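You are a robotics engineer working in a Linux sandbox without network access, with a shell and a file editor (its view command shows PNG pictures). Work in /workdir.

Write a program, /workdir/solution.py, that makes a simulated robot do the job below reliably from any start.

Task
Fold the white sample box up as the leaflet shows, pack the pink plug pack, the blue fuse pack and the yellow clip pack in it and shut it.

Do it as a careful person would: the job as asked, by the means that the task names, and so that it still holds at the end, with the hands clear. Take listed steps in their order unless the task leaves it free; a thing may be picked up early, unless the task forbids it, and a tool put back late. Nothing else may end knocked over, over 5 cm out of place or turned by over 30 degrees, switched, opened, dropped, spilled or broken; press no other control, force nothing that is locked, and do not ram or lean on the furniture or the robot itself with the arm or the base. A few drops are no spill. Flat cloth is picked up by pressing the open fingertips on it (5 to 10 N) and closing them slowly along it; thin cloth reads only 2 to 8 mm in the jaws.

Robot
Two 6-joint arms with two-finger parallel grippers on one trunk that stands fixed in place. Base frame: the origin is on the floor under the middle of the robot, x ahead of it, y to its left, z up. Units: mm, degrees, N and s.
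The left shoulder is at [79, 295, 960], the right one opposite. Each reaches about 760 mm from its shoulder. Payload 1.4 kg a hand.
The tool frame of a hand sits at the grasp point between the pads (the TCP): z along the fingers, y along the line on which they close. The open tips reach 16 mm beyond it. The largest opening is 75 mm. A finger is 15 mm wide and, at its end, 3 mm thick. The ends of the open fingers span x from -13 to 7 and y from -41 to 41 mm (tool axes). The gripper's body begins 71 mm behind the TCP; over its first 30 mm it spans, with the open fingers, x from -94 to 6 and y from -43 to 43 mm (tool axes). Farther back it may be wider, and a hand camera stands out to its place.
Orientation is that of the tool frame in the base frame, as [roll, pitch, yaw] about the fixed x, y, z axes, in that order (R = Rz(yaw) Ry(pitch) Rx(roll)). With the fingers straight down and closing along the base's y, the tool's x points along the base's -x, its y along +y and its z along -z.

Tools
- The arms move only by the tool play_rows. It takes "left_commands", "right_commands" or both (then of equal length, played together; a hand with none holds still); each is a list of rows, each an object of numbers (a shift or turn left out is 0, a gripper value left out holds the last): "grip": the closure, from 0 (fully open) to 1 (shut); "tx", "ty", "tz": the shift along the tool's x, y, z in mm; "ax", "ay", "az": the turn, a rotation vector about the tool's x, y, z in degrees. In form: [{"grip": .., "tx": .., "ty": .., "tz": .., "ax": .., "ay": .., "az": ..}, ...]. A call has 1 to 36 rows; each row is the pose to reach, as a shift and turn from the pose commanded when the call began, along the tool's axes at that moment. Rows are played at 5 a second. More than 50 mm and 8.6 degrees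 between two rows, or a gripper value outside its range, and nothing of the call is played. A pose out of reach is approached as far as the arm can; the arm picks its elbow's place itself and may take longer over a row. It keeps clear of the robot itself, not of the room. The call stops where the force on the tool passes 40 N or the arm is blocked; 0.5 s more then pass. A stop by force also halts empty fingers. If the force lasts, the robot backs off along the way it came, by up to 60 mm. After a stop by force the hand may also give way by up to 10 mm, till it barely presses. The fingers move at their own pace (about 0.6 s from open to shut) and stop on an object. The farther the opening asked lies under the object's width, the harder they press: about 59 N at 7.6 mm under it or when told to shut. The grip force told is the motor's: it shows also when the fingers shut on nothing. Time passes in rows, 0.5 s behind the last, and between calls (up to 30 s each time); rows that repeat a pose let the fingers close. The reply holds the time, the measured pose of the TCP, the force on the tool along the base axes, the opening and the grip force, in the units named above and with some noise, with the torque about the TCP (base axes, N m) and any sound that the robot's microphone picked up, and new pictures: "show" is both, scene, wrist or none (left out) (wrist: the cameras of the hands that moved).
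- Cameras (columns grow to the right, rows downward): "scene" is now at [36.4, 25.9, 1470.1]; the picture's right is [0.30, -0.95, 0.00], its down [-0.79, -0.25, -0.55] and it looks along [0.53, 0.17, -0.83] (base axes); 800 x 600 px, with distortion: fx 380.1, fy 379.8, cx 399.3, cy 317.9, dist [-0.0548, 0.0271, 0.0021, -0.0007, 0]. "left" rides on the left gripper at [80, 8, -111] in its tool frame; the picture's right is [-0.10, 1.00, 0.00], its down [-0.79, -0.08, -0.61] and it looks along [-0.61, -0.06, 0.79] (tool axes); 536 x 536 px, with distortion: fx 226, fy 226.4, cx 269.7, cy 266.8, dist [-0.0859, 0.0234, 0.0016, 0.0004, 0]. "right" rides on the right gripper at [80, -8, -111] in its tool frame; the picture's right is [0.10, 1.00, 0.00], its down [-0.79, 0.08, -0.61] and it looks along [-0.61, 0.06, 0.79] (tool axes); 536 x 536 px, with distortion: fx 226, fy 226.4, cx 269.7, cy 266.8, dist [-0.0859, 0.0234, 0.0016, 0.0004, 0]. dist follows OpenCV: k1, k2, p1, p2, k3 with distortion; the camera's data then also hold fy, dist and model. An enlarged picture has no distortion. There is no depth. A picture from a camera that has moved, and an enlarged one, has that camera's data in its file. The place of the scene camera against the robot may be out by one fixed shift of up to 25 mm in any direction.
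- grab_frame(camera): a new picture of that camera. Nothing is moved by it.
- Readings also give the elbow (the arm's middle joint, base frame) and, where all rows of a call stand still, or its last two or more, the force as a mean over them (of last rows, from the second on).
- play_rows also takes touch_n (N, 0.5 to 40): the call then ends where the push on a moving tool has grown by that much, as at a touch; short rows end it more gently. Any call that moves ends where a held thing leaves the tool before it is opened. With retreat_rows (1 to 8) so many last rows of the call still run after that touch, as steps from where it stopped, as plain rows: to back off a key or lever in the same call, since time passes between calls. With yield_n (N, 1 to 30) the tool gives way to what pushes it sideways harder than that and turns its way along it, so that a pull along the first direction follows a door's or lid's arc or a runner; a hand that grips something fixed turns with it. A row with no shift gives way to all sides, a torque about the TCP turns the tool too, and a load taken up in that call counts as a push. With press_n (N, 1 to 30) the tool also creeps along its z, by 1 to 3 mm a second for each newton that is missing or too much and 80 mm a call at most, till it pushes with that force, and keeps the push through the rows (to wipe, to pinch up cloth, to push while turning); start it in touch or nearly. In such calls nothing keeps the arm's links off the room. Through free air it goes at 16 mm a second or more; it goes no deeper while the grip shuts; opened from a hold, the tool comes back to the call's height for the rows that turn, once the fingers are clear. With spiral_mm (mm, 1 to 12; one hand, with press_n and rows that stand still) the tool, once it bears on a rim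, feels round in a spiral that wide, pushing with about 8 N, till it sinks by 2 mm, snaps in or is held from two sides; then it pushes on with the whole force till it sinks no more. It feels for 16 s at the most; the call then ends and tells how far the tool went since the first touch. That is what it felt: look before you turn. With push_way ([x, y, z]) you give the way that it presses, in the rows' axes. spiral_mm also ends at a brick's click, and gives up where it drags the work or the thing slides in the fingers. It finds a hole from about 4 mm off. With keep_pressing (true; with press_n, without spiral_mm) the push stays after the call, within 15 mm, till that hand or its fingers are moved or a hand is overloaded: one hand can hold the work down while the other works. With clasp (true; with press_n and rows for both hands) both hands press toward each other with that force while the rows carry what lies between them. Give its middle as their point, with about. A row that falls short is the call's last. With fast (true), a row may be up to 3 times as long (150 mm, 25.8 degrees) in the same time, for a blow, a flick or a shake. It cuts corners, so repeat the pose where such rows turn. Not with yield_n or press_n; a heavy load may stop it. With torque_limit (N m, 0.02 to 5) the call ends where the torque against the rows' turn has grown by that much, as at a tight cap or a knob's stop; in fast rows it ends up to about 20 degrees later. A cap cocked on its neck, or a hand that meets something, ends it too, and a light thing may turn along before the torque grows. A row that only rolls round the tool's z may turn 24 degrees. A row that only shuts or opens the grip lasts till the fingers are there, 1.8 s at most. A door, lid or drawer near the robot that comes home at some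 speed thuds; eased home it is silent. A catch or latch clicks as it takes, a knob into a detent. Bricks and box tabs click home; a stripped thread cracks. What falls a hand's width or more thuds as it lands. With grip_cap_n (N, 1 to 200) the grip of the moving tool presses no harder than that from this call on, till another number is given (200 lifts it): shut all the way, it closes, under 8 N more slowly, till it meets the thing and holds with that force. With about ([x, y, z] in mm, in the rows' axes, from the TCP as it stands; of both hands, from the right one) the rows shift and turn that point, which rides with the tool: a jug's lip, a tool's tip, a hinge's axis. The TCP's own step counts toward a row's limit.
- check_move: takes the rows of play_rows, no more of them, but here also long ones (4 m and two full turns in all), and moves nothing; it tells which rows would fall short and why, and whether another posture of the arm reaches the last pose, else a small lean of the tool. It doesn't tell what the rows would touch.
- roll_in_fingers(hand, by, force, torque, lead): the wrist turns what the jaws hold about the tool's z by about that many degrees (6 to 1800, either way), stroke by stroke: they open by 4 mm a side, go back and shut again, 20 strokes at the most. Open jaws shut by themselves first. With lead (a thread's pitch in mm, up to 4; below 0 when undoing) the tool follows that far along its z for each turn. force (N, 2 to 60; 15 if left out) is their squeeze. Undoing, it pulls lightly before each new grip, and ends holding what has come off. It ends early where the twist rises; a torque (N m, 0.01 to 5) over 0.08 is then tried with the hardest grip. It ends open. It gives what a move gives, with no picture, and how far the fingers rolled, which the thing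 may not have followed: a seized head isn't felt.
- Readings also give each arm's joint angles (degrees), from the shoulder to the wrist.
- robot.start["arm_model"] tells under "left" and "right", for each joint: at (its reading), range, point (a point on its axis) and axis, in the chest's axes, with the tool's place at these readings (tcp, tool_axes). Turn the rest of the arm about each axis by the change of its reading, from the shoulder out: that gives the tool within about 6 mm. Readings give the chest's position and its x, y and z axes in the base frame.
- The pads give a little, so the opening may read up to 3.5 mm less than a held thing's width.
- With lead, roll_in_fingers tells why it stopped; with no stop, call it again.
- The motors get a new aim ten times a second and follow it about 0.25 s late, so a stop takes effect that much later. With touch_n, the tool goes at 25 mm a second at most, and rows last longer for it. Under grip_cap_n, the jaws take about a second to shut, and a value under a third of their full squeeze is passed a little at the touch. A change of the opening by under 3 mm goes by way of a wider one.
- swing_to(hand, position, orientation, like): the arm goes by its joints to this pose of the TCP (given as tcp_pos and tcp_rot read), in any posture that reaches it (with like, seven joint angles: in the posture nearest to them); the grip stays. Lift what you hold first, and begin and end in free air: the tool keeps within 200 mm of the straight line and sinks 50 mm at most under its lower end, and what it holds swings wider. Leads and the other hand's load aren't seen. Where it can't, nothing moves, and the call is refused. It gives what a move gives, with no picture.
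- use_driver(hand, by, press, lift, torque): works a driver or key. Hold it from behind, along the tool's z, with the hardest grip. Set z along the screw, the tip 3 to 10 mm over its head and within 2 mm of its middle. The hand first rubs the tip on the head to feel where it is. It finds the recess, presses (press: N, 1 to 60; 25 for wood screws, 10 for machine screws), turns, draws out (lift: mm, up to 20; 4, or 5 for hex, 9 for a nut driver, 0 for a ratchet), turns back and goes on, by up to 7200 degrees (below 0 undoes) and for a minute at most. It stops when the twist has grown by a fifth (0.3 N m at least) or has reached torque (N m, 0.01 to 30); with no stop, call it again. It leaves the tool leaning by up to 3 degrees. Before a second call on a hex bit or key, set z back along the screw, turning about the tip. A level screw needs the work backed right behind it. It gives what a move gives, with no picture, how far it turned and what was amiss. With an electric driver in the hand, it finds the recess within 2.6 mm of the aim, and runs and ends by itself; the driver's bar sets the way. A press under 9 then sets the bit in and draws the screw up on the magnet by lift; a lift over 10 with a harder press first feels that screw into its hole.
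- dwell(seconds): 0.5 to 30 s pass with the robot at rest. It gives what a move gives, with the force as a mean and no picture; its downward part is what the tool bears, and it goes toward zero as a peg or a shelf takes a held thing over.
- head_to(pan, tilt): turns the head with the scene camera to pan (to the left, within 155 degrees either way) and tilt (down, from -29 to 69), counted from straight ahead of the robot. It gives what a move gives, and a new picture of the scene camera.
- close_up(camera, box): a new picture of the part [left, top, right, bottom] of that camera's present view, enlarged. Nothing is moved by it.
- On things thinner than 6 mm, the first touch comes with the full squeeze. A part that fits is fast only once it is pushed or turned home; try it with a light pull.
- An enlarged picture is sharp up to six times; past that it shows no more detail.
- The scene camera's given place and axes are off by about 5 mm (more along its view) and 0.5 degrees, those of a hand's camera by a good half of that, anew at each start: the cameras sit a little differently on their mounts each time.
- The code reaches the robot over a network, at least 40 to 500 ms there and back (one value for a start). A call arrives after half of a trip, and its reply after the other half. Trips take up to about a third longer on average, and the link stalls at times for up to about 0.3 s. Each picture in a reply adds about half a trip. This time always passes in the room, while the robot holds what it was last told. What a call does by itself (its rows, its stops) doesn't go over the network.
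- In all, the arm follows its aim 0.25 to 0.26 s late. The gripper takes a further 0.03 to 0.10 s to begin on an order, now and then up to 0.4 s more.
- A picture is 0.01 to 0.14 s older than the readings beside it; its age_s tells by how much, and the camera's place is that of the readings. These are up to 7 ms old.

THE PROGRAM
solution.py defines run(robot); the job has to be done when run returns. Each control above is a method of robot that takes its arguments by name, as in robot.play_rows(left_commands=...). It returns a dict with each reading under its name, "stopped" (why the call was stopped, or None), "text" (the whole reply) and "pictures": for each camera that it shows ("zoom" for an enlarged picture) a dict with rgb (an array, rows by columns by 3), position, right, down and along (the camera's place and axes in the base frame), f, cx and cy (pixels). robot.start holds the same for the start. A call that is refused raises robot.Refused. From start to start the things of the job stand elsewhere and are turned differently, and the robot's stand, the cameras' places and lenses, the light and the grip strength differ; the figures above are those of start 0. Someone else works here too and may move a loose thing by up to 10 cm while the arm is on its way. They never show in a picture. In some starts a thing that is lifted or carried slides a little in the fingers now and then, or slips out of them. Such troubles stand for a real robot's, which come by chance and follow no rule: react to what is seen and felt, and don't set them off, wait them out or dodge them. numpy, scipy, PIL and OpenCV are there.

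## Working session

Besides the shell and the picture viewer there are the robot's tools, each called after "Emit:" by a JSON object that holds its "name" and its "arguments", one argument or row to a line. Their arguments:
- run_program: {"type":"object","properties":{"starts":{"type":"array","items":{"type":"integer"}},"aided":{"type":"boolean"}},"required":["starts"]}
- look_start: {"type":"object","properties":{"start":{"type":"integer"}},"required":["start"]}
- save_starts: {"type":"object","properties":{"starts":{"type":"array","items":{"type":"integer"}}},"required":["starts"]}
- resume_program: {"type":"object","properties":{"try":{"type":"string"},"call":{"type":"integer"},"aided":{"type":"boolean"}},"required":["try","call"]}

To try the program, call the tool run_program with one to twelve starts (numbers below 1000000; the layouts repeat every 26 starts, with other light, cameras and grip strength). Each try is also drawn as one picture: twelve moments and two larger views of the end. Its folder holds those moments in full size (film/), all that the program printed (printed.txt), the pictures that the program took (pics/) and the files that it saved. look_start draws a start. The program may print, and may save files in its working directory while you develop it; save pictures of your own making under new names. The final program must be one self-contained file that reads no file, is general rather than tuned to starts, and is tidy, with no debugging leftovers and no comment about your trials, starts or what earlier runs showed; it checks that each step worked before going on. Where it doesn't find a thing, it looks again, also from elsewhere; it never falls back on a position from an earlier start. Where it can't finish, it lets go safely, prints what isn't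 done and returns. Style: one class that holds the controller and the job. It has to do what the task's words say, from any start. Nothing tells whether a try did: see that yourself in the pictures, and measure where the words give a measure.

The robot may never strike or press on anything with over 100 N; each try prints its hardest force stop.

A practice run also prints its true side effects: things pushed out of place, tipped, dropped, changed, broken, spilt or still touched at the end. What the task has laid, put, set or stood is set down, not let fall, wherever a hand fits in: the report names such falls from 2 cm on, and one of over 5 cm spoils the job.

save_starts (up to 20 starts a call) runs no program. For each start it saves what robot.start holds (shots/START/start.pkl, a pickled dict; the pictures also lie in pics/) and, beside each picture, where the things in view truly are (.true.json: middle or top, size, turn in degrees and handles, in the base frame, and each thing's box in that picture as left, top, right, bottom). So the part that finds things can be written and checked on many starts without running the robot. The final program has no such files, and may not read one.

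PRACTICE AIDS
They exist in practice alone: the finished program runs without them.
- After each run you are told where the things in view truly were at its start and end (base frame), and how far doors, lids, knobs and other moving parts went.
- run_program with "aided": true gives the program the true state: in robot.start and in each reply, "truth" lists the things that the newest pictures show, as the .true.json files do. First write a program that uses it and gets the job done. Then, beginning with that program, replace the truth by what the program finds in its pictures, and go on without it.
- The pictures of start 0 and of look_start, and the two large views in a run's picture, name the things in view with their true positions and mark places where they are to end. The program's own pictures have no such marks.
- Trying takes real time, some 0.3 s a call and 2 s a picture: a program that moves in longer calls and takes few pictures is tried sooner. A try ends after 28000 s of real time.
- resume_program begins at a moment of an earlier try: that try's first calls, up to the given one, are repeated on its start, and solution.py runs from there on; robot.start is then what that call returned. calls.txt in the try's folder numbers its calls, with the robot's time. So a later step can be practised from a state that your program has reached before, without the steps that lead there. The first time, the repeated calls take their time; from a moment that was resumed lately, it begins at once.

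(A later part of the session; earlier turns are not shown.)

```bash
cd /workdir && cat src/45_ears.py src/50_front.py src/60_packs.py
```

```text
    # ---------------------------------------------------------------- the ears

    def against(self, panel, angles, rotations, point, opening=0.0):
        """Poses in which the fingers touch a panel's outer face with their tip by a point of it, and where they touch."""
        frame, balls = self.panel_pose(panel, angles), self.finger_balls(opening)
        local = placed([*point, 0], frame[:3, :3].T @ rotations, (0, 0, TIP))
        centres = moved_by(local, balls[:, :3])
        depths = centres[..., 2] + balls[:, 3] - 3 * np.maximum(outside(PANELS[panel][3], centres) - 2, 0)
        local[..., 2, 3] -= depths.max(-1)
        return frame @ local, np.take_along_axis(centres, depths.argmax(-1)[..., None, None], -2)[..., 0, :2]

    def ear_courses(self, ear):
        """The stages of an ear's sweep, the courses on which shut fingers can do it, and their merits.

        The fingers have to bear low on the ear and far from its crease, or the side tips inward and the ear jams.
        """
        side, (x, y), _, _ = PANELS[ear]
        angles = np.linspace(15, EAR_SWEEPS[y < 0], 8)
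        stages = [{ear: -14}, {ear: 0}] + [{ear: a, side: np.interp(a, (55, 140), (84, 72))} for a in angles]
        way, lean, spin = (a.ravel() for a in np.meshgrid(np.arange(0, 360, 20), np.arange(8, 57, 8), np.arange(0, 360, 20)))
        rotations = turn("z", way) @ turn("y", lean) @ turn("z", spin) @ DOWN
        tools, touches = (np.stack(a, 1) for a in zip(*[
            self.against(ear, s, rotations, (np.sign(x) * np.interp(s[ear], (40, 100), (84, 87)), y + 35 * np.sign(y)))
            for s in stages]))
        heights, radii = np.moveaxis(abs(touches[:, 2:] - (np.sign(x) * 71.5, y)), -1, 0)
        tipping = (heights * np.cos(np.radians(angles)) / radii).max(1)
        merits = 0.5 * np.minimum(radii.min(1), 32) - 0.1 * lean - 30 * tipping
        good = np.flatnonzero((tipping < 0.75) & (radii.min(1) > 22))
        good = good[self.card_gap(self.bulk(HANDS[y < 0], tools[good], 0), [side, "floor"]).min(1) > 3]
        return stages, tools[good], merits[good]

    def ear_room(self, ear, courses):
        """How much room the hand at an ear's end of the box has on some courses, and over their ends."""
        tools = np.concatenate([courses[:, ::3], pose([0, 0, 50]) @ courses[:, [0, -6]]], 1)
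        return self.hand_room(HANDS["front" in ear], tools, 0).min(1)

    def ear_strokes(self, ear):
        """The strokes that sweep an ear inward, best first, and some stages of the sweep."""
        hand, (stages, tools, merits) = HANDS["front" in ear], self.ear_courses(ear)
        aims = self.pushing(hand, tools, [self.panel_pose(ear, s)[:3, 2] * 1.7 * (s[ear] > 0) for s in stages])
        room = self.ear_room(ear, tools)
        merits = merits + np.minimum(room, 15) + self.whims(len(room))
        return [(merits[k], hand, tools[k], aims[k], np.zeros(len(stages))) for k in np.argsort(-merits) if room[k] > -4], stages[3::2]

    def sweep_ear(self, ear):
        """Sweep an ear far into the box, so that it stays across the box's end."""
        end, (strokes, stages) = np.sign(PANELS[ear][1][1]), self.ear_strokes(ear)
        hand, tools, aims, _ = self.hold_for(strokes, [(0, -end * y) for y in (40, 85, 130)], 12, stages)
        self.travel(hand, pose([0, 0, 45]) @ tools[0], 0)
        self.move(hand, aims, 12.0)
        self.wait(7)
        self.move(hand, [*tools[:-7:-1], pose([0, 0, 50]) @ tools[-6]], 15.0)

    def fold_ear(self, ear, *later):
        def act():
            self.make_room(ear, *later)
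            self.sweep_ear(ear)

        self.repeat(act, [ear, PANELS[ear][0]], lambda: self.angle[ear] >= 74, 5, "the box's %s would not fold in" % ear)

    def ear_press(self, ears):
        """Poses and openings in which the left fingers' backs press one or both back ears down from above.

        Each finger goes along with its ear's tip, which moves inward as the ear pulls its side upright.
        """
        points = np.array([[apply(self.panel_pose(e, {PANELS[e][0]: a}), (np.sign(PANELS[e][1][0]) * 107, 100, CARD / 2))
                            for a in np.linspace(self.angle[PANELS[e][0]], 93, 3)] for e in ears])[:, [0, 0, 1, 2]]
        middles, openings = points.mean(0), np.clip(np.ptp(points[..., 0], axis=0) - 4, 0, FULL_OPENING)
        middles[0, 2] += 16
        plans = []
        for spin, lean in product(range(-24, 25, 12), (40, 34)):
            tools = placed(middles, turn("z", spin) @ turn("x", -lean) @ turn("z", 90) @ DOWN, FINGER_BACK)
            room = min(self.reach_room("left", tools).min(), self.world_gap(self.bulk("left", tools, 0)).min() + 8, 15)
            plans.append((room - 0.3 * abs(spin) + 0.4 * lean, tools))
        return max(plans, key=lambda p: p[0])[1], list(openings)

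    def press_ears(self, ears, force, go):
        """Set one or both sides upright by their back ears."""
        tools, openings = self.ear_press(ears)
        go("left", tools[0], openings[0])
        aims = self.pushing("left", tools[[1, 2, 3, 3]], np.outer([0, 0.3, 0.6, 1], [0, 0, -force]), FINGER_BACK)
        self.push("left", aims, 8.0, openings[1:] + openings[-1:])
        self.wait(4)
        self.push("left", [tools[-1], pose([0, 0, 45]) @ tools[-1]], 15.0)

    def right_side(self, side):
        """Press a side upright that has sagged while its ears were folded."""
        self.repeat(lambda: self.press_ears([side.replace("side", "back ear")], 7, self.approach), [side],
                    lambda: self.angle[side] >= 75, 2, None)

    # ---------------------------------------------------------------- working across a crease

    def straddling(self, way, rows):
        """Poses and aims of a hand that closes across a crease.

        A row holds the place of the inner fingertip (outward, up), the inward roll, the opening, and the push
        (inward, down).
        """
        hand, crease, flip, tilt = way
        out, up, roll, opening, inward, down = np.array([row[:6] for row in rows], float).T
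        upright, zero = turn("x", tilt) @ turn("z", 90 * flip) @ DOWN, 0 * roll
        inner = np.c_[zero + np.clip(-40 * upright[2, 0], -6, 7), flip * opening / 2, zero + TIP]
        tools = crease[..., None, :, :] @ placed(np.c_[out, zero, up], turn("y", -roll) @ upright, inner)
        return tools, self.pushing(hand, tools, np.c_[-inward, zero, -down] @ inv(crease[..., :3, :3]), inner)

    def straddle_room(self, way, rows):
        tools, aims = self.straddling(way, rows)
        return np.minimum(self.reach_room(way[0], tools) - 3, self.reach_room(way[0], aims)).min(-1)

    def straddle_way(self, stroke):
        """The hand, crease and way round of a stroke, with the tilt that suits it best."""
        (hand, panel, flip), rows = stroke

        def merit(way):
            bulk = self.bulk(hand, self.straddling(way, rows)[0], 30)
            return min(self.straddle_room(way, rows), self.world_gap(bulk).min() + 10, 15) - 0.25 * abs(way[3] - 8 * flip)

        return max(((hand, self.crease_frame(panel), flip, tilt) for tilt in range(-32, 33, 4)), key=merit)

    def follow(self, way, rows, **options):
        """Go through rows under light loads, and make up for what the soft arm falls short by.

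        Each row also tells how near the hand has to come, and how many seconds it stays.
        """
        hand, extra = way[0], np.zeros(3)
        for tool, aim, (_, _, _, opening, _, down, near, stay) in zip(*self.straddling(way, rows), rows):
            extra = extra * (near < LOOSELY or down > 0)
            for _ in range(4):
                if not self.move(hand, [pose(extra) @ aim], 12.0, opening, int(5 * stay), **options):
                    if "left the tool" in self.reading["stopped"]:
                        continue
                    raise Astray("the %s hand was stopped" % hand)
                miss = apply(tool, (0, 0, TIP)) - self.tip(hand)
                extra = np.clip(extra + np.clip(0.6 * miss, -5, 5), -16, 16)
                if norm(miss) < near:
                    break

    # ---------------------------------------------------------------- the front wall

    def roll_front(self):
        """Lift the front wall by its bent end, and roll that over the ears and down into the box."""
        way = self.straddle_way(STRADDLES["front"][0][0])
        out, _, up = apply(inv(way[1]) @ self.panel_pose("inner"), (0, -128, CARD / 2))
        rows = [(out - 13, up + 40, -10, 44, 0, 0, LOOSELY, 0), (out - 20, up + 3, -10, 44, 0, 0, 4, 0), (out - 2, up, -10, 0, 0, 0, LOOSELY, 1)]
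        rows = (rows + LIFT_FRONT) * (self.angle["front"] < 22) + ROLL_OVER
        tools, aims = self.straddling(way, rows)
        self.hold_for([(0, way[0], tools, aims, [row[3] for row in rows])], [(0, 15), (0, 25), (0, 35)], 16, [{}])
        self.travel(way[0], tools[0], rows[0][3])
        self.angle.update({"front": 90, "rim": 75, "inner": 105})
        self.follow(way, rows[1:], grip_cap_n=28)

    def press_rim(self):
        """Press the rolled front wall down, so that its tabs click into their slots."""
        way = self.straddle_way(STRADDLES["front"][0][0])
        self.approach(way[0], self.straddling(way, PRESS_RIM)[0][0], 0)
        self.follow(way, PRESS_RIM)

    # ---------------------------------------------------------------- the packs

    def patches(self, picture, mixes):
        """The outlines of the patches of a colour in a picture, drawn more and less strictly."""
        strength = (cv2.GaussianBlur(self.balanced(picture), (0, 0), 1.0) @ np.transpose(mixes)).min(2)
        for least in (0.11, 0.18, 0.28):
            mask = cv2.morphologyEx((strength > least).astype(np.uint8), cv2.MORPH_CLOSE, np.ones((3, 3)))
            mask = cv2.morphologyEx(mask, cv2.MORPH_OPEN, np.ones((5, 5)))
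            yield from (cv2.convexHull(o)[:, 0] for o in cv2.findContours(mask, cv2.RETR_LIST, cv2.CHAIN_APPROX_SIMPLE)[0])

    def fit_pack(self, view, outline, size):
        """By how much a pack of some size misses an outline at best, and its place then.

        The lower part of the pack may be hidden by a wall of the box.
        """
        picture, camera = view
        ways = turn("z", np.arange(0, 360, 10))[:, :2, 0].T
        ray = camera[:3, :3] @ [*((outline.min(0) + outline.max(0)) / 2 - (picture["cx"], picture["cy"])), picture["f"]]
        middle = camera[:3, 3] + ray * (size[2] / 2 - camera[2, 3]) / ray[2]
        height = size[2] / 2 + CARD * (outside(PANELS["floor"][3], apply(inv(self.box), middle)) < 0)
        scale = (middle - camera[:3, 3]) @ camera[:3, 2] / picture["f"]
        if not 600 < cv2.contourArea(outline) * scale * abs(scale) < 5000:
            return np.inf, None

        def misfit(guess):
            x, y, yaw, hidden = guess
            corners = np.maximum(CORNERS * size / 2, (-99, -99, min(abs(hidden), size[2]) - size[2] / 2))
            pixels = self.project(picture, camera, corners @ turn("z", yaw).T + (x, y, height))
            return np.r_[((pixels @ ways).max(0) - (outline @ ways).max(0)) * scale, 0.3 * hidden]

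        fit = min((least_squares(misfit, [*middle[:2], yaw, 2], max_nfev=25) for yaw in (10, 70, 130)), key=lambda f: f.cost)
        return np.sqrt((fit.fun ** 2).mean()), pose([*fit.x[:2], height], turn("z", fit.x[2]))

    def spot_pack(self, view, name, within=np.inf):
        """Find a pack in a view, lying flat or on edge within some way of its last place; False if it isn't there."""
        (length, width, depth), mixes = PACKS[name]
        fits = []
        for outline in self.patches(view[0], mixes):
            for doubt, size in ((0, (length, width, depth)), (0.7, (length, depth, width))):
                miss, place = self.fit_pack(view, outline, np.array(size))
                if miss + doubt < 2.4 and (name not in self.packs or norm((place - self.packs[name][0])[:2, 3]) < within):
                    fits.append((miss + doubt, place, np.array(size)))
        if fits:
            self.packs[name] = min(fits, key=lambda f: f[0])[1:]
        return bool(fits)

    def find_packs(self, names):
        """Look for some packs where they were last or before the box, then all around it, then from either side."""
        around = [(x, y, 0) for x in (-230, 230) for y in (-450, 260)]
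        likely = [apply(self.packs[n][0], CORNERS * (50, 50, 10)) if n in self.packs else
                  [(x, y, 0) for x in (-200, 200) for y in (-380, -120)] for n in names]
        for points, camera in ((np.vstack(likely), "scene"), (around, "scene"), (around, "right"), (around, "left")):
            view = self.enlarge(points, camera)
            names = [n for n in names if not self.spot_pack(view, n)]
            if not names:
                return
        raise Stuck("the %s was not found" % names[0])

    def stowed(self, name):
        place, size = self.packs[name]
        return outside(STOWAGE, apply(inv(self.box) @ place, CORNERS * size / 2)).max() < 0 and size[2] < size[1]

    def grasp_room(self, hand, name, tools, width):
        """How much room a hand has around a pack, at some poses and over them."""
        bulk = self.bulk(hand, tools, width + 12)
        others = self.pack_gap(bulk[0], [n for n in PACKS if n != name]) - bulk[1]
        return np.min([self.hand_room(hand, tools, width), self.hand_room(hand, pose([0, 0, 55]) @ tools, width),
                       2 * others.min(-1) + 4, 2 * self.card_gap(bulk, self.raised())], 0)

    def plan_carry(self, name, start, goals):
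        """The best way to bring a pack from a place to one of some others: its merit, hand, grasp, width and goal."""
        size = self.packs[name][1]
        spin, lean, tilt = (a.ravel() for a in np.meshgrid((0, 180, 90, 270), range(-24, 43, 6), (0, -7, 7)))
        rotations, widths = turn("z", spin) @ turn("x", tilt) @ turn("y", -lean) @ DOWN, np.where(spin % 180, size[0], size[1])
        lowest = (rotations[:, 2] @ [(7, -6), (0, 0), (7, 7)]).min(1)
        grasps = placed(np.outer(4 - size[2] / 2 - lowest + 0.4 * abs(tilt), (0, 0, 1)), rotations, (-2, 0, TIP - 7))
        costs = 0.08 * abs(lean) + 0.5 * abs(tilt) + 0.3 * (widths - size[1])
        plans, goals = [], np.concatenate([goals, goals @ pose(rotation=turn("z", 180))])
        for hand in HANDS:
            picks = self.grasp_room(hand, name, start @ grasps, size[1])
            picks[spin % 180 > 0] = self.grasp_room(hand, name, start @ grasps[spin % 180 > 0], size[0])
            for k in np.argsort(costs - np.minimum(picks, 14)):
                if not plans or min(picks[k], 14) - costs[k] > plans[-1][0]:
                    merits = np.minimum(self.grasp_room(hand, name, goals @ grasps[k], widths[k]), min(picks[k], 14)) - costs[k]
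                    if not plans or merits.max() > plans[-1][0]:
                        plans.append((merits.max(), hand, grasps[k], widths[k], goals[merits.argmax()]))
        return plans[-1]
```

```bash
cd /workdir && cat src/90_dev.py exp/f1.py dry.py st.py pl.py; ls exp; ls runs | tail -30
```

```text
import pickle, base64, time
np.set_printoptions(precision=1,suppress=True,linewidth=200)
TN={'':'floor','front wall':'front','wall top':'rim','inner wall':'inner','back wall':'back','lid':'lid','lid flap':'flap'}
for a,b in (('left','near'),('right','far')):
    TN.update({a+' side':b+' side',a+' front ear':b+' front ear',a+' back ear':b+' back ear',a+' lid wing':b+' wing'})
def short(n): return ''.join(w[0] for w in n.split()).upper() if ' ' in n else n
class Spy:
    def __init__(s,r,n=0): s.r=r; s.n=n; s.start=r.start; s.Refused=r.Refused; s.truth={}; s.fresh={}; s.log=open('log.txt','w'); s.calls=[]
    def __getattr__(s,k):
        f=getattr(s.r,k)
        def g(**kw):
            s.n+=1
            r=f(**kw)
            for t in r.get('truth') or []:
                n=t['name']
                if n.startswith('white sample box') and n[17:] in TN: n=TN[n[17:]]
                s.truth[n]=t
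            if r.get('truth'): s.fresh={TN.get(t['name'][17:]):t for t in r['truth'] if t['name'].startswith('white sample box')}
            odd=[l for l in r['text'].split('\n') if not l.startswith(('left_','right_','clock','chest','head')) and 'joints allow' not in l and 'stops so far' not in l and 'an f, cx' not in l]
            print(s.n,k,r.get('clock'),[ (np.array(r[h+'_wrist_force']).tolist(),r[h+'_gripper_width']) for h in HANDS if h+'_wrist_force' in r],odd,r.get('stopped') or '',file=s.log,flush=True)
            for c,p in (r.get('pictures') or {}).items(): p['call']=s.n
            return r
        return g
class Dev(BoxJob):
    def __init__(s,robot,state=None):
        if state:
            s.unsure=set(); s.__dict__.update(pickle.loads(base64.b64decode(state))); s.robot=Spy(robot,s.ncall); s.reading=s.saved_reading
            if 'sag' not in s.__dict__:
                s.sag={'left':np.zeros(6),'right':np.array([0,1,-.1,-.38,.1,.16])}; s.aimed={}; s.lead={}
                for h in HANDS: s.commanded(h,s.command[h])
            s.scene['rgb']=np.zeros((600,800,3),np.uint8)
        else: super().__init__(Spy(robot))
    def state(s):
        d={k:v for k,v in s.__dict__.items() if k not in('robot','reading','verbose','check','shown') and not callable(v)}
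        d['saved_reading']={k:v for k,v in s.reading.items() if k not in('pictures','truth')}; d['ncall']=s.robot.n
        d['scene']={k:v for k,v in s.scene.items() if k!='rgb'}
        return d
    def save(s,tag=''):
        s.reading=s.robot.dwell(seconds=0.5)
        s.keep(); s.say('saved',s.robot.n,tag)
    def move(s,*a,**k):
        r=super().move(*a,**k); s.keep()
        if s.verbose: s.trace(a[0])
        return r
    def say(s,*a): print('#',*a,file=s.robot.log,flush=True)
    def tr(s):
        f=s.robot.fresh
        o=' '.join(f"{short(n)}={t['now']:.1f}" for n,t in f.items() if n and 'now' in t and abs(t['now'])>1.5)
        if 'floor' in f: t=f['floor']; o+=f" | box {t['centre']} {t['yaw']} tilt {t.get('tilt')}"
        return o
    def st(s,tag,h,pt=(0,0,16),cam=None):
        if cam: s.robot.grab_frame(camera=cam)
        B=inv(s.box)
        s.say(s.robot.n,tag,h,'aim',apply(B@s.aim(h),pt),'at',apply(B@s.where(h),pt),'F',s.force(h),'gap %.0f/%.0f'%tuple(s.gap(*[s.bulk(k,B@f(k),s.opening[k]) for k in HANDS]) for f in (s.where,s.aim)),s.tr() if cam else '')
    verbose=False; holder=None
    def trace(s,h):
        if DRY: return
        s.robot.grab_frame(camera=h); f=s.robot.fresh
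        s.say(s.robot.n,h[0],'tip',s.tip(h),'F',s.force(h).round(),'w%.0f'%s.reading[h+'_gripper_width'],' '.join(f"{short(n)}={f[n]['now']:.0f}" for n in s.shown if n in f))
    shown=['front','rim','inner','near front ear','far front ear','near side','far side']
    def true_box(s):
        f=s.robot.fresh; ang={**s.angle,**{n:t['now'] for n,t in f.items() if n and 'now' in t}}
        names=[n for n in f if n and 'centre' in f[n] and 'wing' not in n and n!='inner']
        if len(names)<3: return None
        mid=lambda n:(np.min(PANELS[n][3],0)+np.max(PANELS[n][3],0))/2
        a=np.array([apply(s.panel_pose(n,ang),[*mid(n),1.5]) for n in names])[:,:2]; b=np.array([f[n]['centre'] for n in names])[:,:2]
        za=(a-a.mean(0))@[1,1j]; zb=(b-b.mean(0))@[1,1j]; yaw=np.degrees(np.angle((zb*za.conj()).sum())); R=turn('z',yaw)
        return pose([*(b.mean(0)-R[:2,:2]@a.mean(0)),750],R)
    check=True; t0=time.time(); c0=time.process_time()
    def keep(s):
        with open('states.pkl','ab') as f: pickle.dump((s.robot.n,pickle.dumps(s.state())),f)
    def read_box(s,view,panels):
        if DRY:
            for n in panels: s.angle[n]=min(90,s.angle[n]+(45 if 'ear' not in n else 90))
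            return True
        pickle.dump(dict(pic=view[0],cam=view[1],panels=panels,state=s.state(),truth=s.seen_truth),open(f'look_{s.robot.n:03d}.pkl','wb'))
        ok=super().read_box(view,panels); s.score=s.agreement(view,1.5,s.box_edges(view,1.5)).mean(); return ok
    seen_truth={}; score=0
    def look(s,*panels):
        s.seen_truth={}
        if s.check and not DRY and panels and s.robot.start.get('truth') is not None or s.check==2:
            for h in HANDS:
                if norm(s.command[h][:3,3]-PARKED[h][:3,3])>30 and h!=s.holder: s.robot.grab_frame(camera=h); s.seen_truth={n:t['now'] for n,t in s.robot.fresh.items() if n and 'now' in t}
        super().look(*panels); T=s.seen_truth
        s.say(s.robot.n,'LOOK t%.0f/%.0f/%.0f'%(s.reading['clock'],time.time()-s.t0,time.process_time()-s.c0),'%.2f'%s.score,to_step(s.box)[[0,1,5]],' '.join(f'{short(n)}={a:.0f}'+(f'/{T[n]:.0f}' if n in T else '') for n,a in s.angle.items() if n in panels or abs(a-T.get(n,a))>4)); s.keep()
    def fit_box(s,view,reach,names=PANELS):
        if DRY: return pose(),1
        r=super().fit_box(view,reach,names)
        if view[0].get('on hand'): s.say(s.robot.n,'  glance %.2f'%r[1],to_step(r[0])[[0,1,5]])
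        return r
    def fit_arm(s,h):
        r=super().fit_arm(h); n=len(s.sightings[h])
        if n>4: s.say(s.robot.n,'  cal',h,n,h in s.tip_rays,s.joint_error[h],'res',r[:6*n].reshape(-1,6).std(0),'sag',s.sag[h])
        return r
    def slide_box(s,shift): s.say('  slide',to_step(shift)[[0,1,5]]); super().slide_box(shift)
    def plan_pinch(s,*a):
        top,way=super().plan_pinch(*a); s.say('  pinch',a[0],top,way[0],way[1][:2,3],way[2:]); return top,way
    def snap(s,tag,c=(0,40,0),r=170):
        p,_=s.enlarge(apply(s.box,np.array(c)+np.array([[r*.7,0,0],[-r*.7,0,0],[0,r,0],[0,-r,0]])))
        cv2.imwrite(f'snap_{s.robot.n:03d}_{tag}.jpg',p['rgb'][...,::-1])
def tool(p,yaw=0,lx=0,ly=0,pt=(0,0,16)):
    R=Rotation.from_rotvec([-ly,lx,0],degrees=True).as_matrix()@turn('z',yaw)@DOWN
    return pose(np.array(p)-R@pt,R)
def at(p,R,pt): return pose(np.array(p)-R@pt,R)
def watch(j,h,p,tag,r=50):
    v=j.lens[h]; cam=j.where(h)@j.mount[h]@from_step(j.mount_error[h])
    u=np.clip(j.project(v,cam,apply(j.box,p)),r,535-r)
    z=j.robot.close_up(camera=h,box=[int(a) for a in (*(u-r),*(u+r))])['pictures']['zoom']
    cv2.imwrite(f'w_{j.robot.n:03d}_{tag}.jpg',z['rgb'][::-1,::-1,::-1])
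def lens(j):
    j.lens={h:{k:v for k,v in j.robot.grab_frame(camera=h)['pictures'][h].items() if k!='rgb'} for h in HANDS}
DRY=False
def run(robot):
    j=Dev(robot)
    for h in HANDS: j.swing(h,PARKED[h])
    if DRY:
        j.table=pose([458.36,42.52,750],turn('z',-4.73)); j.arm_base={h:inv(j.table) for h in HANDS}; j.scene_base=inv(j.table)
    else: j.find_blank()
    pic,cam=j.enlarge([(x,y,0) for x in (-170,200) for y in (-130,-360)]); pickle.dump((pic,cam,j.state()),open('packs.pkl','wb'))
    if not DRY:
        T={t['name']:t for t in robot.start['truth']}; T.update(j.robot.truth); f=T.get('floor') or T['white sample box']; B=pose([*f['centre'][:2],750],turn('z',f['yaw']))
        j.packs={n:(inv(B)@pose(t['centre'],turn('z',t['yaw'])),np.array(t['size'])) for n,t in T.items() if n.endswith(' pack')}
        j.ground=np.vstack([j.ground]+[p[0][:3,3] for p in j.packs.values()])
        j.say(to_step(j.table)[[0,1,2,5]],[(n[:4],to_step(p[0])[[0,1,5]].round().tolist()) for n,p in j.packs.items()])
    for h in HANDS:
        if DRY: j.calibrate(h); j.look()
        else: j.repeat(lambda:j.calibrate(h),[],lambda:j.calibrated(h),3,'cal')
    j.bend('near side',142,12,74)
    j.bend('far side',142,12,74,'front','rim')
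    j.make_room('front','rim')
    for e in ('far back ear','near back ear','far front ear','near front ear'): j.fold_ear(e)
    for s in ('far side','near side'): j.right_side(s)
    j.bend('rim',150,2,52,'front')
    f=j.follow
    def follow(*a,**k): j.verbose=True; f(*a,**k); j.verbose=False
    j.follow=follow
    j.roll_front(); j.look('near side','far side'); j.press_rim(); j.look('front')
# dry run of the dev build against a mock robot: catches crashes and row limits
import os,sys,pickle,base64,numpy as np,time
sys.path.insert(0,'/workdir')
import solution as S
from solution import *
start=pickle.load(open('/workdir/shots/7/start.pkl','rb'))
os.makedirs('/tmp/dry',exist_ok=True); os.chdir('/tmp/dry')
class Mock:
    Refused=KeyError
    def __init__(s):
        s.start=start; st=pickle.loads(base64.b64decode(STATE)) if STATE else None
        s.r=dict(st['saved_reading'] if st else start); s.t=0
        s.cmd=dict(st['command']) if st else {h:pose(start[h+'_tcp_pos'],Rotation.from_euler('xyz',start[h+'_tcp_rot'],degrees=True).as_matrix()) for h in HANDS}
    def out(s,**k):
        for h in HANDS:
            s.r[h+'_tcp_pos']=s.cmd[h][:3,3].tolist(); s.r[h+'_tcp_rot']=Rotation.from_matrix(s.cmd[h][:3,:3]).as_euler('xyz',degrees=True).tolist()
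        tr=[dict(name='white sample box '+n,now=45.,centre=[458,42,751],yaw=-5) for n in TN]
        return dict(s.r,text='',stopped=None,truth=tr,clock=round(s.t,1),**k)
    def play_rows(s,**k):
        for h in HANDS:
            rows=k.get(h+'_commands')
            if not rows: continue
            assert 1<=len(rows)<=36; last=np.eye(4); s.t+=len(rows)/5+.7
            for r in rows:
                P=from_step([r[a] for a in ('tx','ty','tz','ax','ay','az')]); d=to_step(inv(last)@P); last=P
                assert norm(d[:3])<50 and norm(d[3:])<8.6 and 0<=r['grip']<=1,(d,r)
            s.cmd[h]=s.cmd[h]@last; s.r[h+'_gripper_width']=75*(1-r['grip'])
        return s.out()
    def swing_to(s,hand,position,orientation,**k):
        s.cmd[hand]=pose(position,Rotation.from_euler('xyz',orientation,degrees=True).as_matrix()); return s.out()
    def dwell(s,seconds): assert .5<=seconds<=30; s.t+=seconds; return s.out()
    def grab_frame(s,camera): return s.out(pictures={camera:dict(start['pictures'][camera])})
    def head_to(s,**k): return s.grab_frame('scene')
    def close_up(s,camera,box): return s.out(pictures={'zoom':dict(start['pictures'][camera])})
S.DRY=True
t=time.time(); S.run(Mock()); print('dry ok %.0fs'%(time.time()-t))
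if len(sys.argv)>1: os.system("grep '^#' log.txt | grep -E '%s' | cut -c1-170"%sys.argv[1])
import glob
open('/workdir/core.py','w').write(''.join(open(p).read() for p in sorted(glob.glob('/workdir/src/[0-8]*.py'))))
from core import *
import pickle,re,json,time,sys
np.set_printoptions(precision=1,suppress=True,linewidth=200)
def short(n): return ''.join(w[0] for w in n.split()).upper() if ' ' in n else n
def states(d):
    g=open(d+'/states.pkl','rb'); o={}
    try:
        while True:
            k,s=pickle.load(g); o[k]=s
    except (EOFError,pickle.UnpicklingError): return o
def load(s,cls=BoxJob):
    j=cls.__new__(cls); j.__dict__.update(pickle.loads(s) if isinstance(s,bytes) else s); j.reading=j.saved_reading; return j
def at(d,n,cls=BoxJob):
    S=states(d); return load(S[max(k for k in S if k<=n)],cls)
def pic(d,n):
    C=[int(l.split()[0]) for l in open(d+'/log.txt') if re.match(r'\d+ (grab_frame|close_up|head_to)',l)]; F=sorted(glob.glob(d+'/pics/*.png'),key=lambda f:int(f.split('/')[-1].split('_')[0]))
    f=F[-len(C):][C.index(n)]; p=json.load(open(f[:-3]+'json')); p['rgb']=cv2.imread(f)[...,::-1]; return p,f.split('_')[-1][:-4]
def draw(j,view,f=None,span=1.5):
    im=np.ascontiguousarray(view[0]['rgb'][...,::-1]); P=j.box_edges(view,span)
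    for u in j.project(view[0],view[1],apply(j.box,P.mean(1))): cv2.circle(im,(int(u[0]*16),int(u[1]*16)),20,(0,0,255),-1,cv2.LINE_AA,4)
    if f: cv2.imwrite(f,im)
    return im
import glob
open('/workdir/core.py','w').write(''.join(open(p).read() for p in sorted(glob.glob('/workdir/src/[0-8]*.py'))))
from rect import *
import json,time,sys
np.set_printoptions(precision=0,suppress=True,linewidth=200)
def full(s,cls=BoxJob):
    j=job(s,cls); T={}; j.find_leaflet()
    for f in glob.glob(f'shots/{s}/pics/*.true.json'):
        d=json.load(open(f)); d=d if isinstance(d,list) else d.get('things',d); T.update({t['name']:t for t in d})
    j.packs={n:(inv(j.table)@pose(t['centre'],turn('z',t['yaw'])),np.array(t['size'])) for n,t in T.items() if n.endswith(' pack')}
    j.survey_table(); return j
if __name__=='__main__':
  for s in range(13):
    j=full(s); o=[]; j.angle['near side']=88; t=time.time()
    def need(*st):
        r=j.step_room(st[0],pose()[None])[0]
        if r<=0:
            S=j.best_shift(st); j.box=j.box@S; o.append('%s %.0f>%s %.0f'%(st[0],r,to_step(j.box)[[0,1,5]],j.step_room(st[0],pose()[None])[0]))
    need('far side','front','rim'); j.angle['far side']=88; need('front','rim')
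    for n in PANELS:
        if 'ear' in n: j.angle[n]=90
    need('rim','front'); j.angle.update(front=90,rim=90,inner=90)
    need('near wing','flap','far wing'); j.angle['near wing']=90; need('far wing','flap'); j.angle['far wing']=90; need('flap')
    print(s,' | '.join(o),'%.0fs'%(time.time()-t)); print('     ',[(n[0],*map(int,to_step(p[0])[[0,1,5]]),*[int(norm((apply(j.table,p[0][:3,3])-j.shoulder[h])[:2])) for h in HANDS]) for n,p in j.packs.items()])
base.py
e1.py
e10.py
e11.py
e12.py
e13.py
e14.py
e15.py
e16.py
e17.py
e18.py
e19.py
e2.py
e20.py
e21.py
e22.py
e23.py
e24.py
e25.py
e26.py
e27.py
e28.py
e29.py
e3.py
e30.py
e31.py
e32.py
e33.py
e34.py
e35.py
e36.py
e37.py
e38.py
e39.py
e4.py
e40.py
e41.py
e42.py
e43.py
e5.py
e6.py
e7.py
e8.py
e9.py
f1.py
049_start7
050_start7
051_start7
052_start7
053_start7
054_start7
055_start7
056_start7
057_start7
058_start7
059_start7
060_start7
061_start7
062_start7
063_start7
064_start7
065_start7
066_start7
067_start7
068_start7
069_start7
070_start0
070_start5
070_start7
071_start0
071_start1
071_start10
071_start3
071_start5
071_start7
```

```bash
cd /workdir; cat lg; cat rect.py | head -40
```

```text
#!/bin/sh
d=${1:-$(ls -d /workdir/runs/* | tail -1)}; echo $d; grep -v '\[\] $' $d/log.txt | grep -v "grab_frame\|\[''\] $" | cut -c1-${W:-260}
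from core import *
import pickle
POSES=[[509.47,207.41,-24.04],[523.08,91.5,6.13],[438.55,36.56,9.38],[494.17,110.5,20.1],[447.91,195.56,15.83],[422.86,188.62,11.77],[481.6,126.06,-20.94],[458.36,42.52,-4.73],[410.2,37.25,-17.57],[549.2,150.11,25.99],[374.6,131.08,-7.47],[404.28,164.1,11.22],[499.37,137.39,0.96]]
class R: pass
def job(s,cls=BoxJob):
    r=R(); r.start=pickle.load(open(f'shots/{s}/start.pkl','rb')); r.Refused=KeyError; j=cls(r)
    x,y,a=POSES[s]; j.table=pose([x,y,750],turn('z',a)); j.arm_base={h:inv(j.table) for h in HANDS}; j.scene_base=inv(j.table); return j
if __name__=='__main__':
    ims=[]
    for s in range(12):
        j=job(s); p=j.lens["scene"]; cam=j.scene_base@j.camera_pose(p)
        xs=np.arange(-200,260,2.); ys=np.arange(-420,360,2.)
        v=j.top_view(p,cam,np.asarray(p['rgb']),xs,ys,0).transpose(1,0,2)[::-1,::-1].copy()
        for x in (-150,-125,125,150,175): cv2.line(v,(0,int((258-x)/2)),(390,int((258-x)/2)),(255,0,0),1)
        cv2.putText(v,str(s),(3,18),0,.7,(255,255,0),2); ims.append(v)
    cv2.imwrite('pics/m.jpg',np.vstack([np.hstack(ims[i:i+4]) for i in (0,4,8)])[...,::-1])
```

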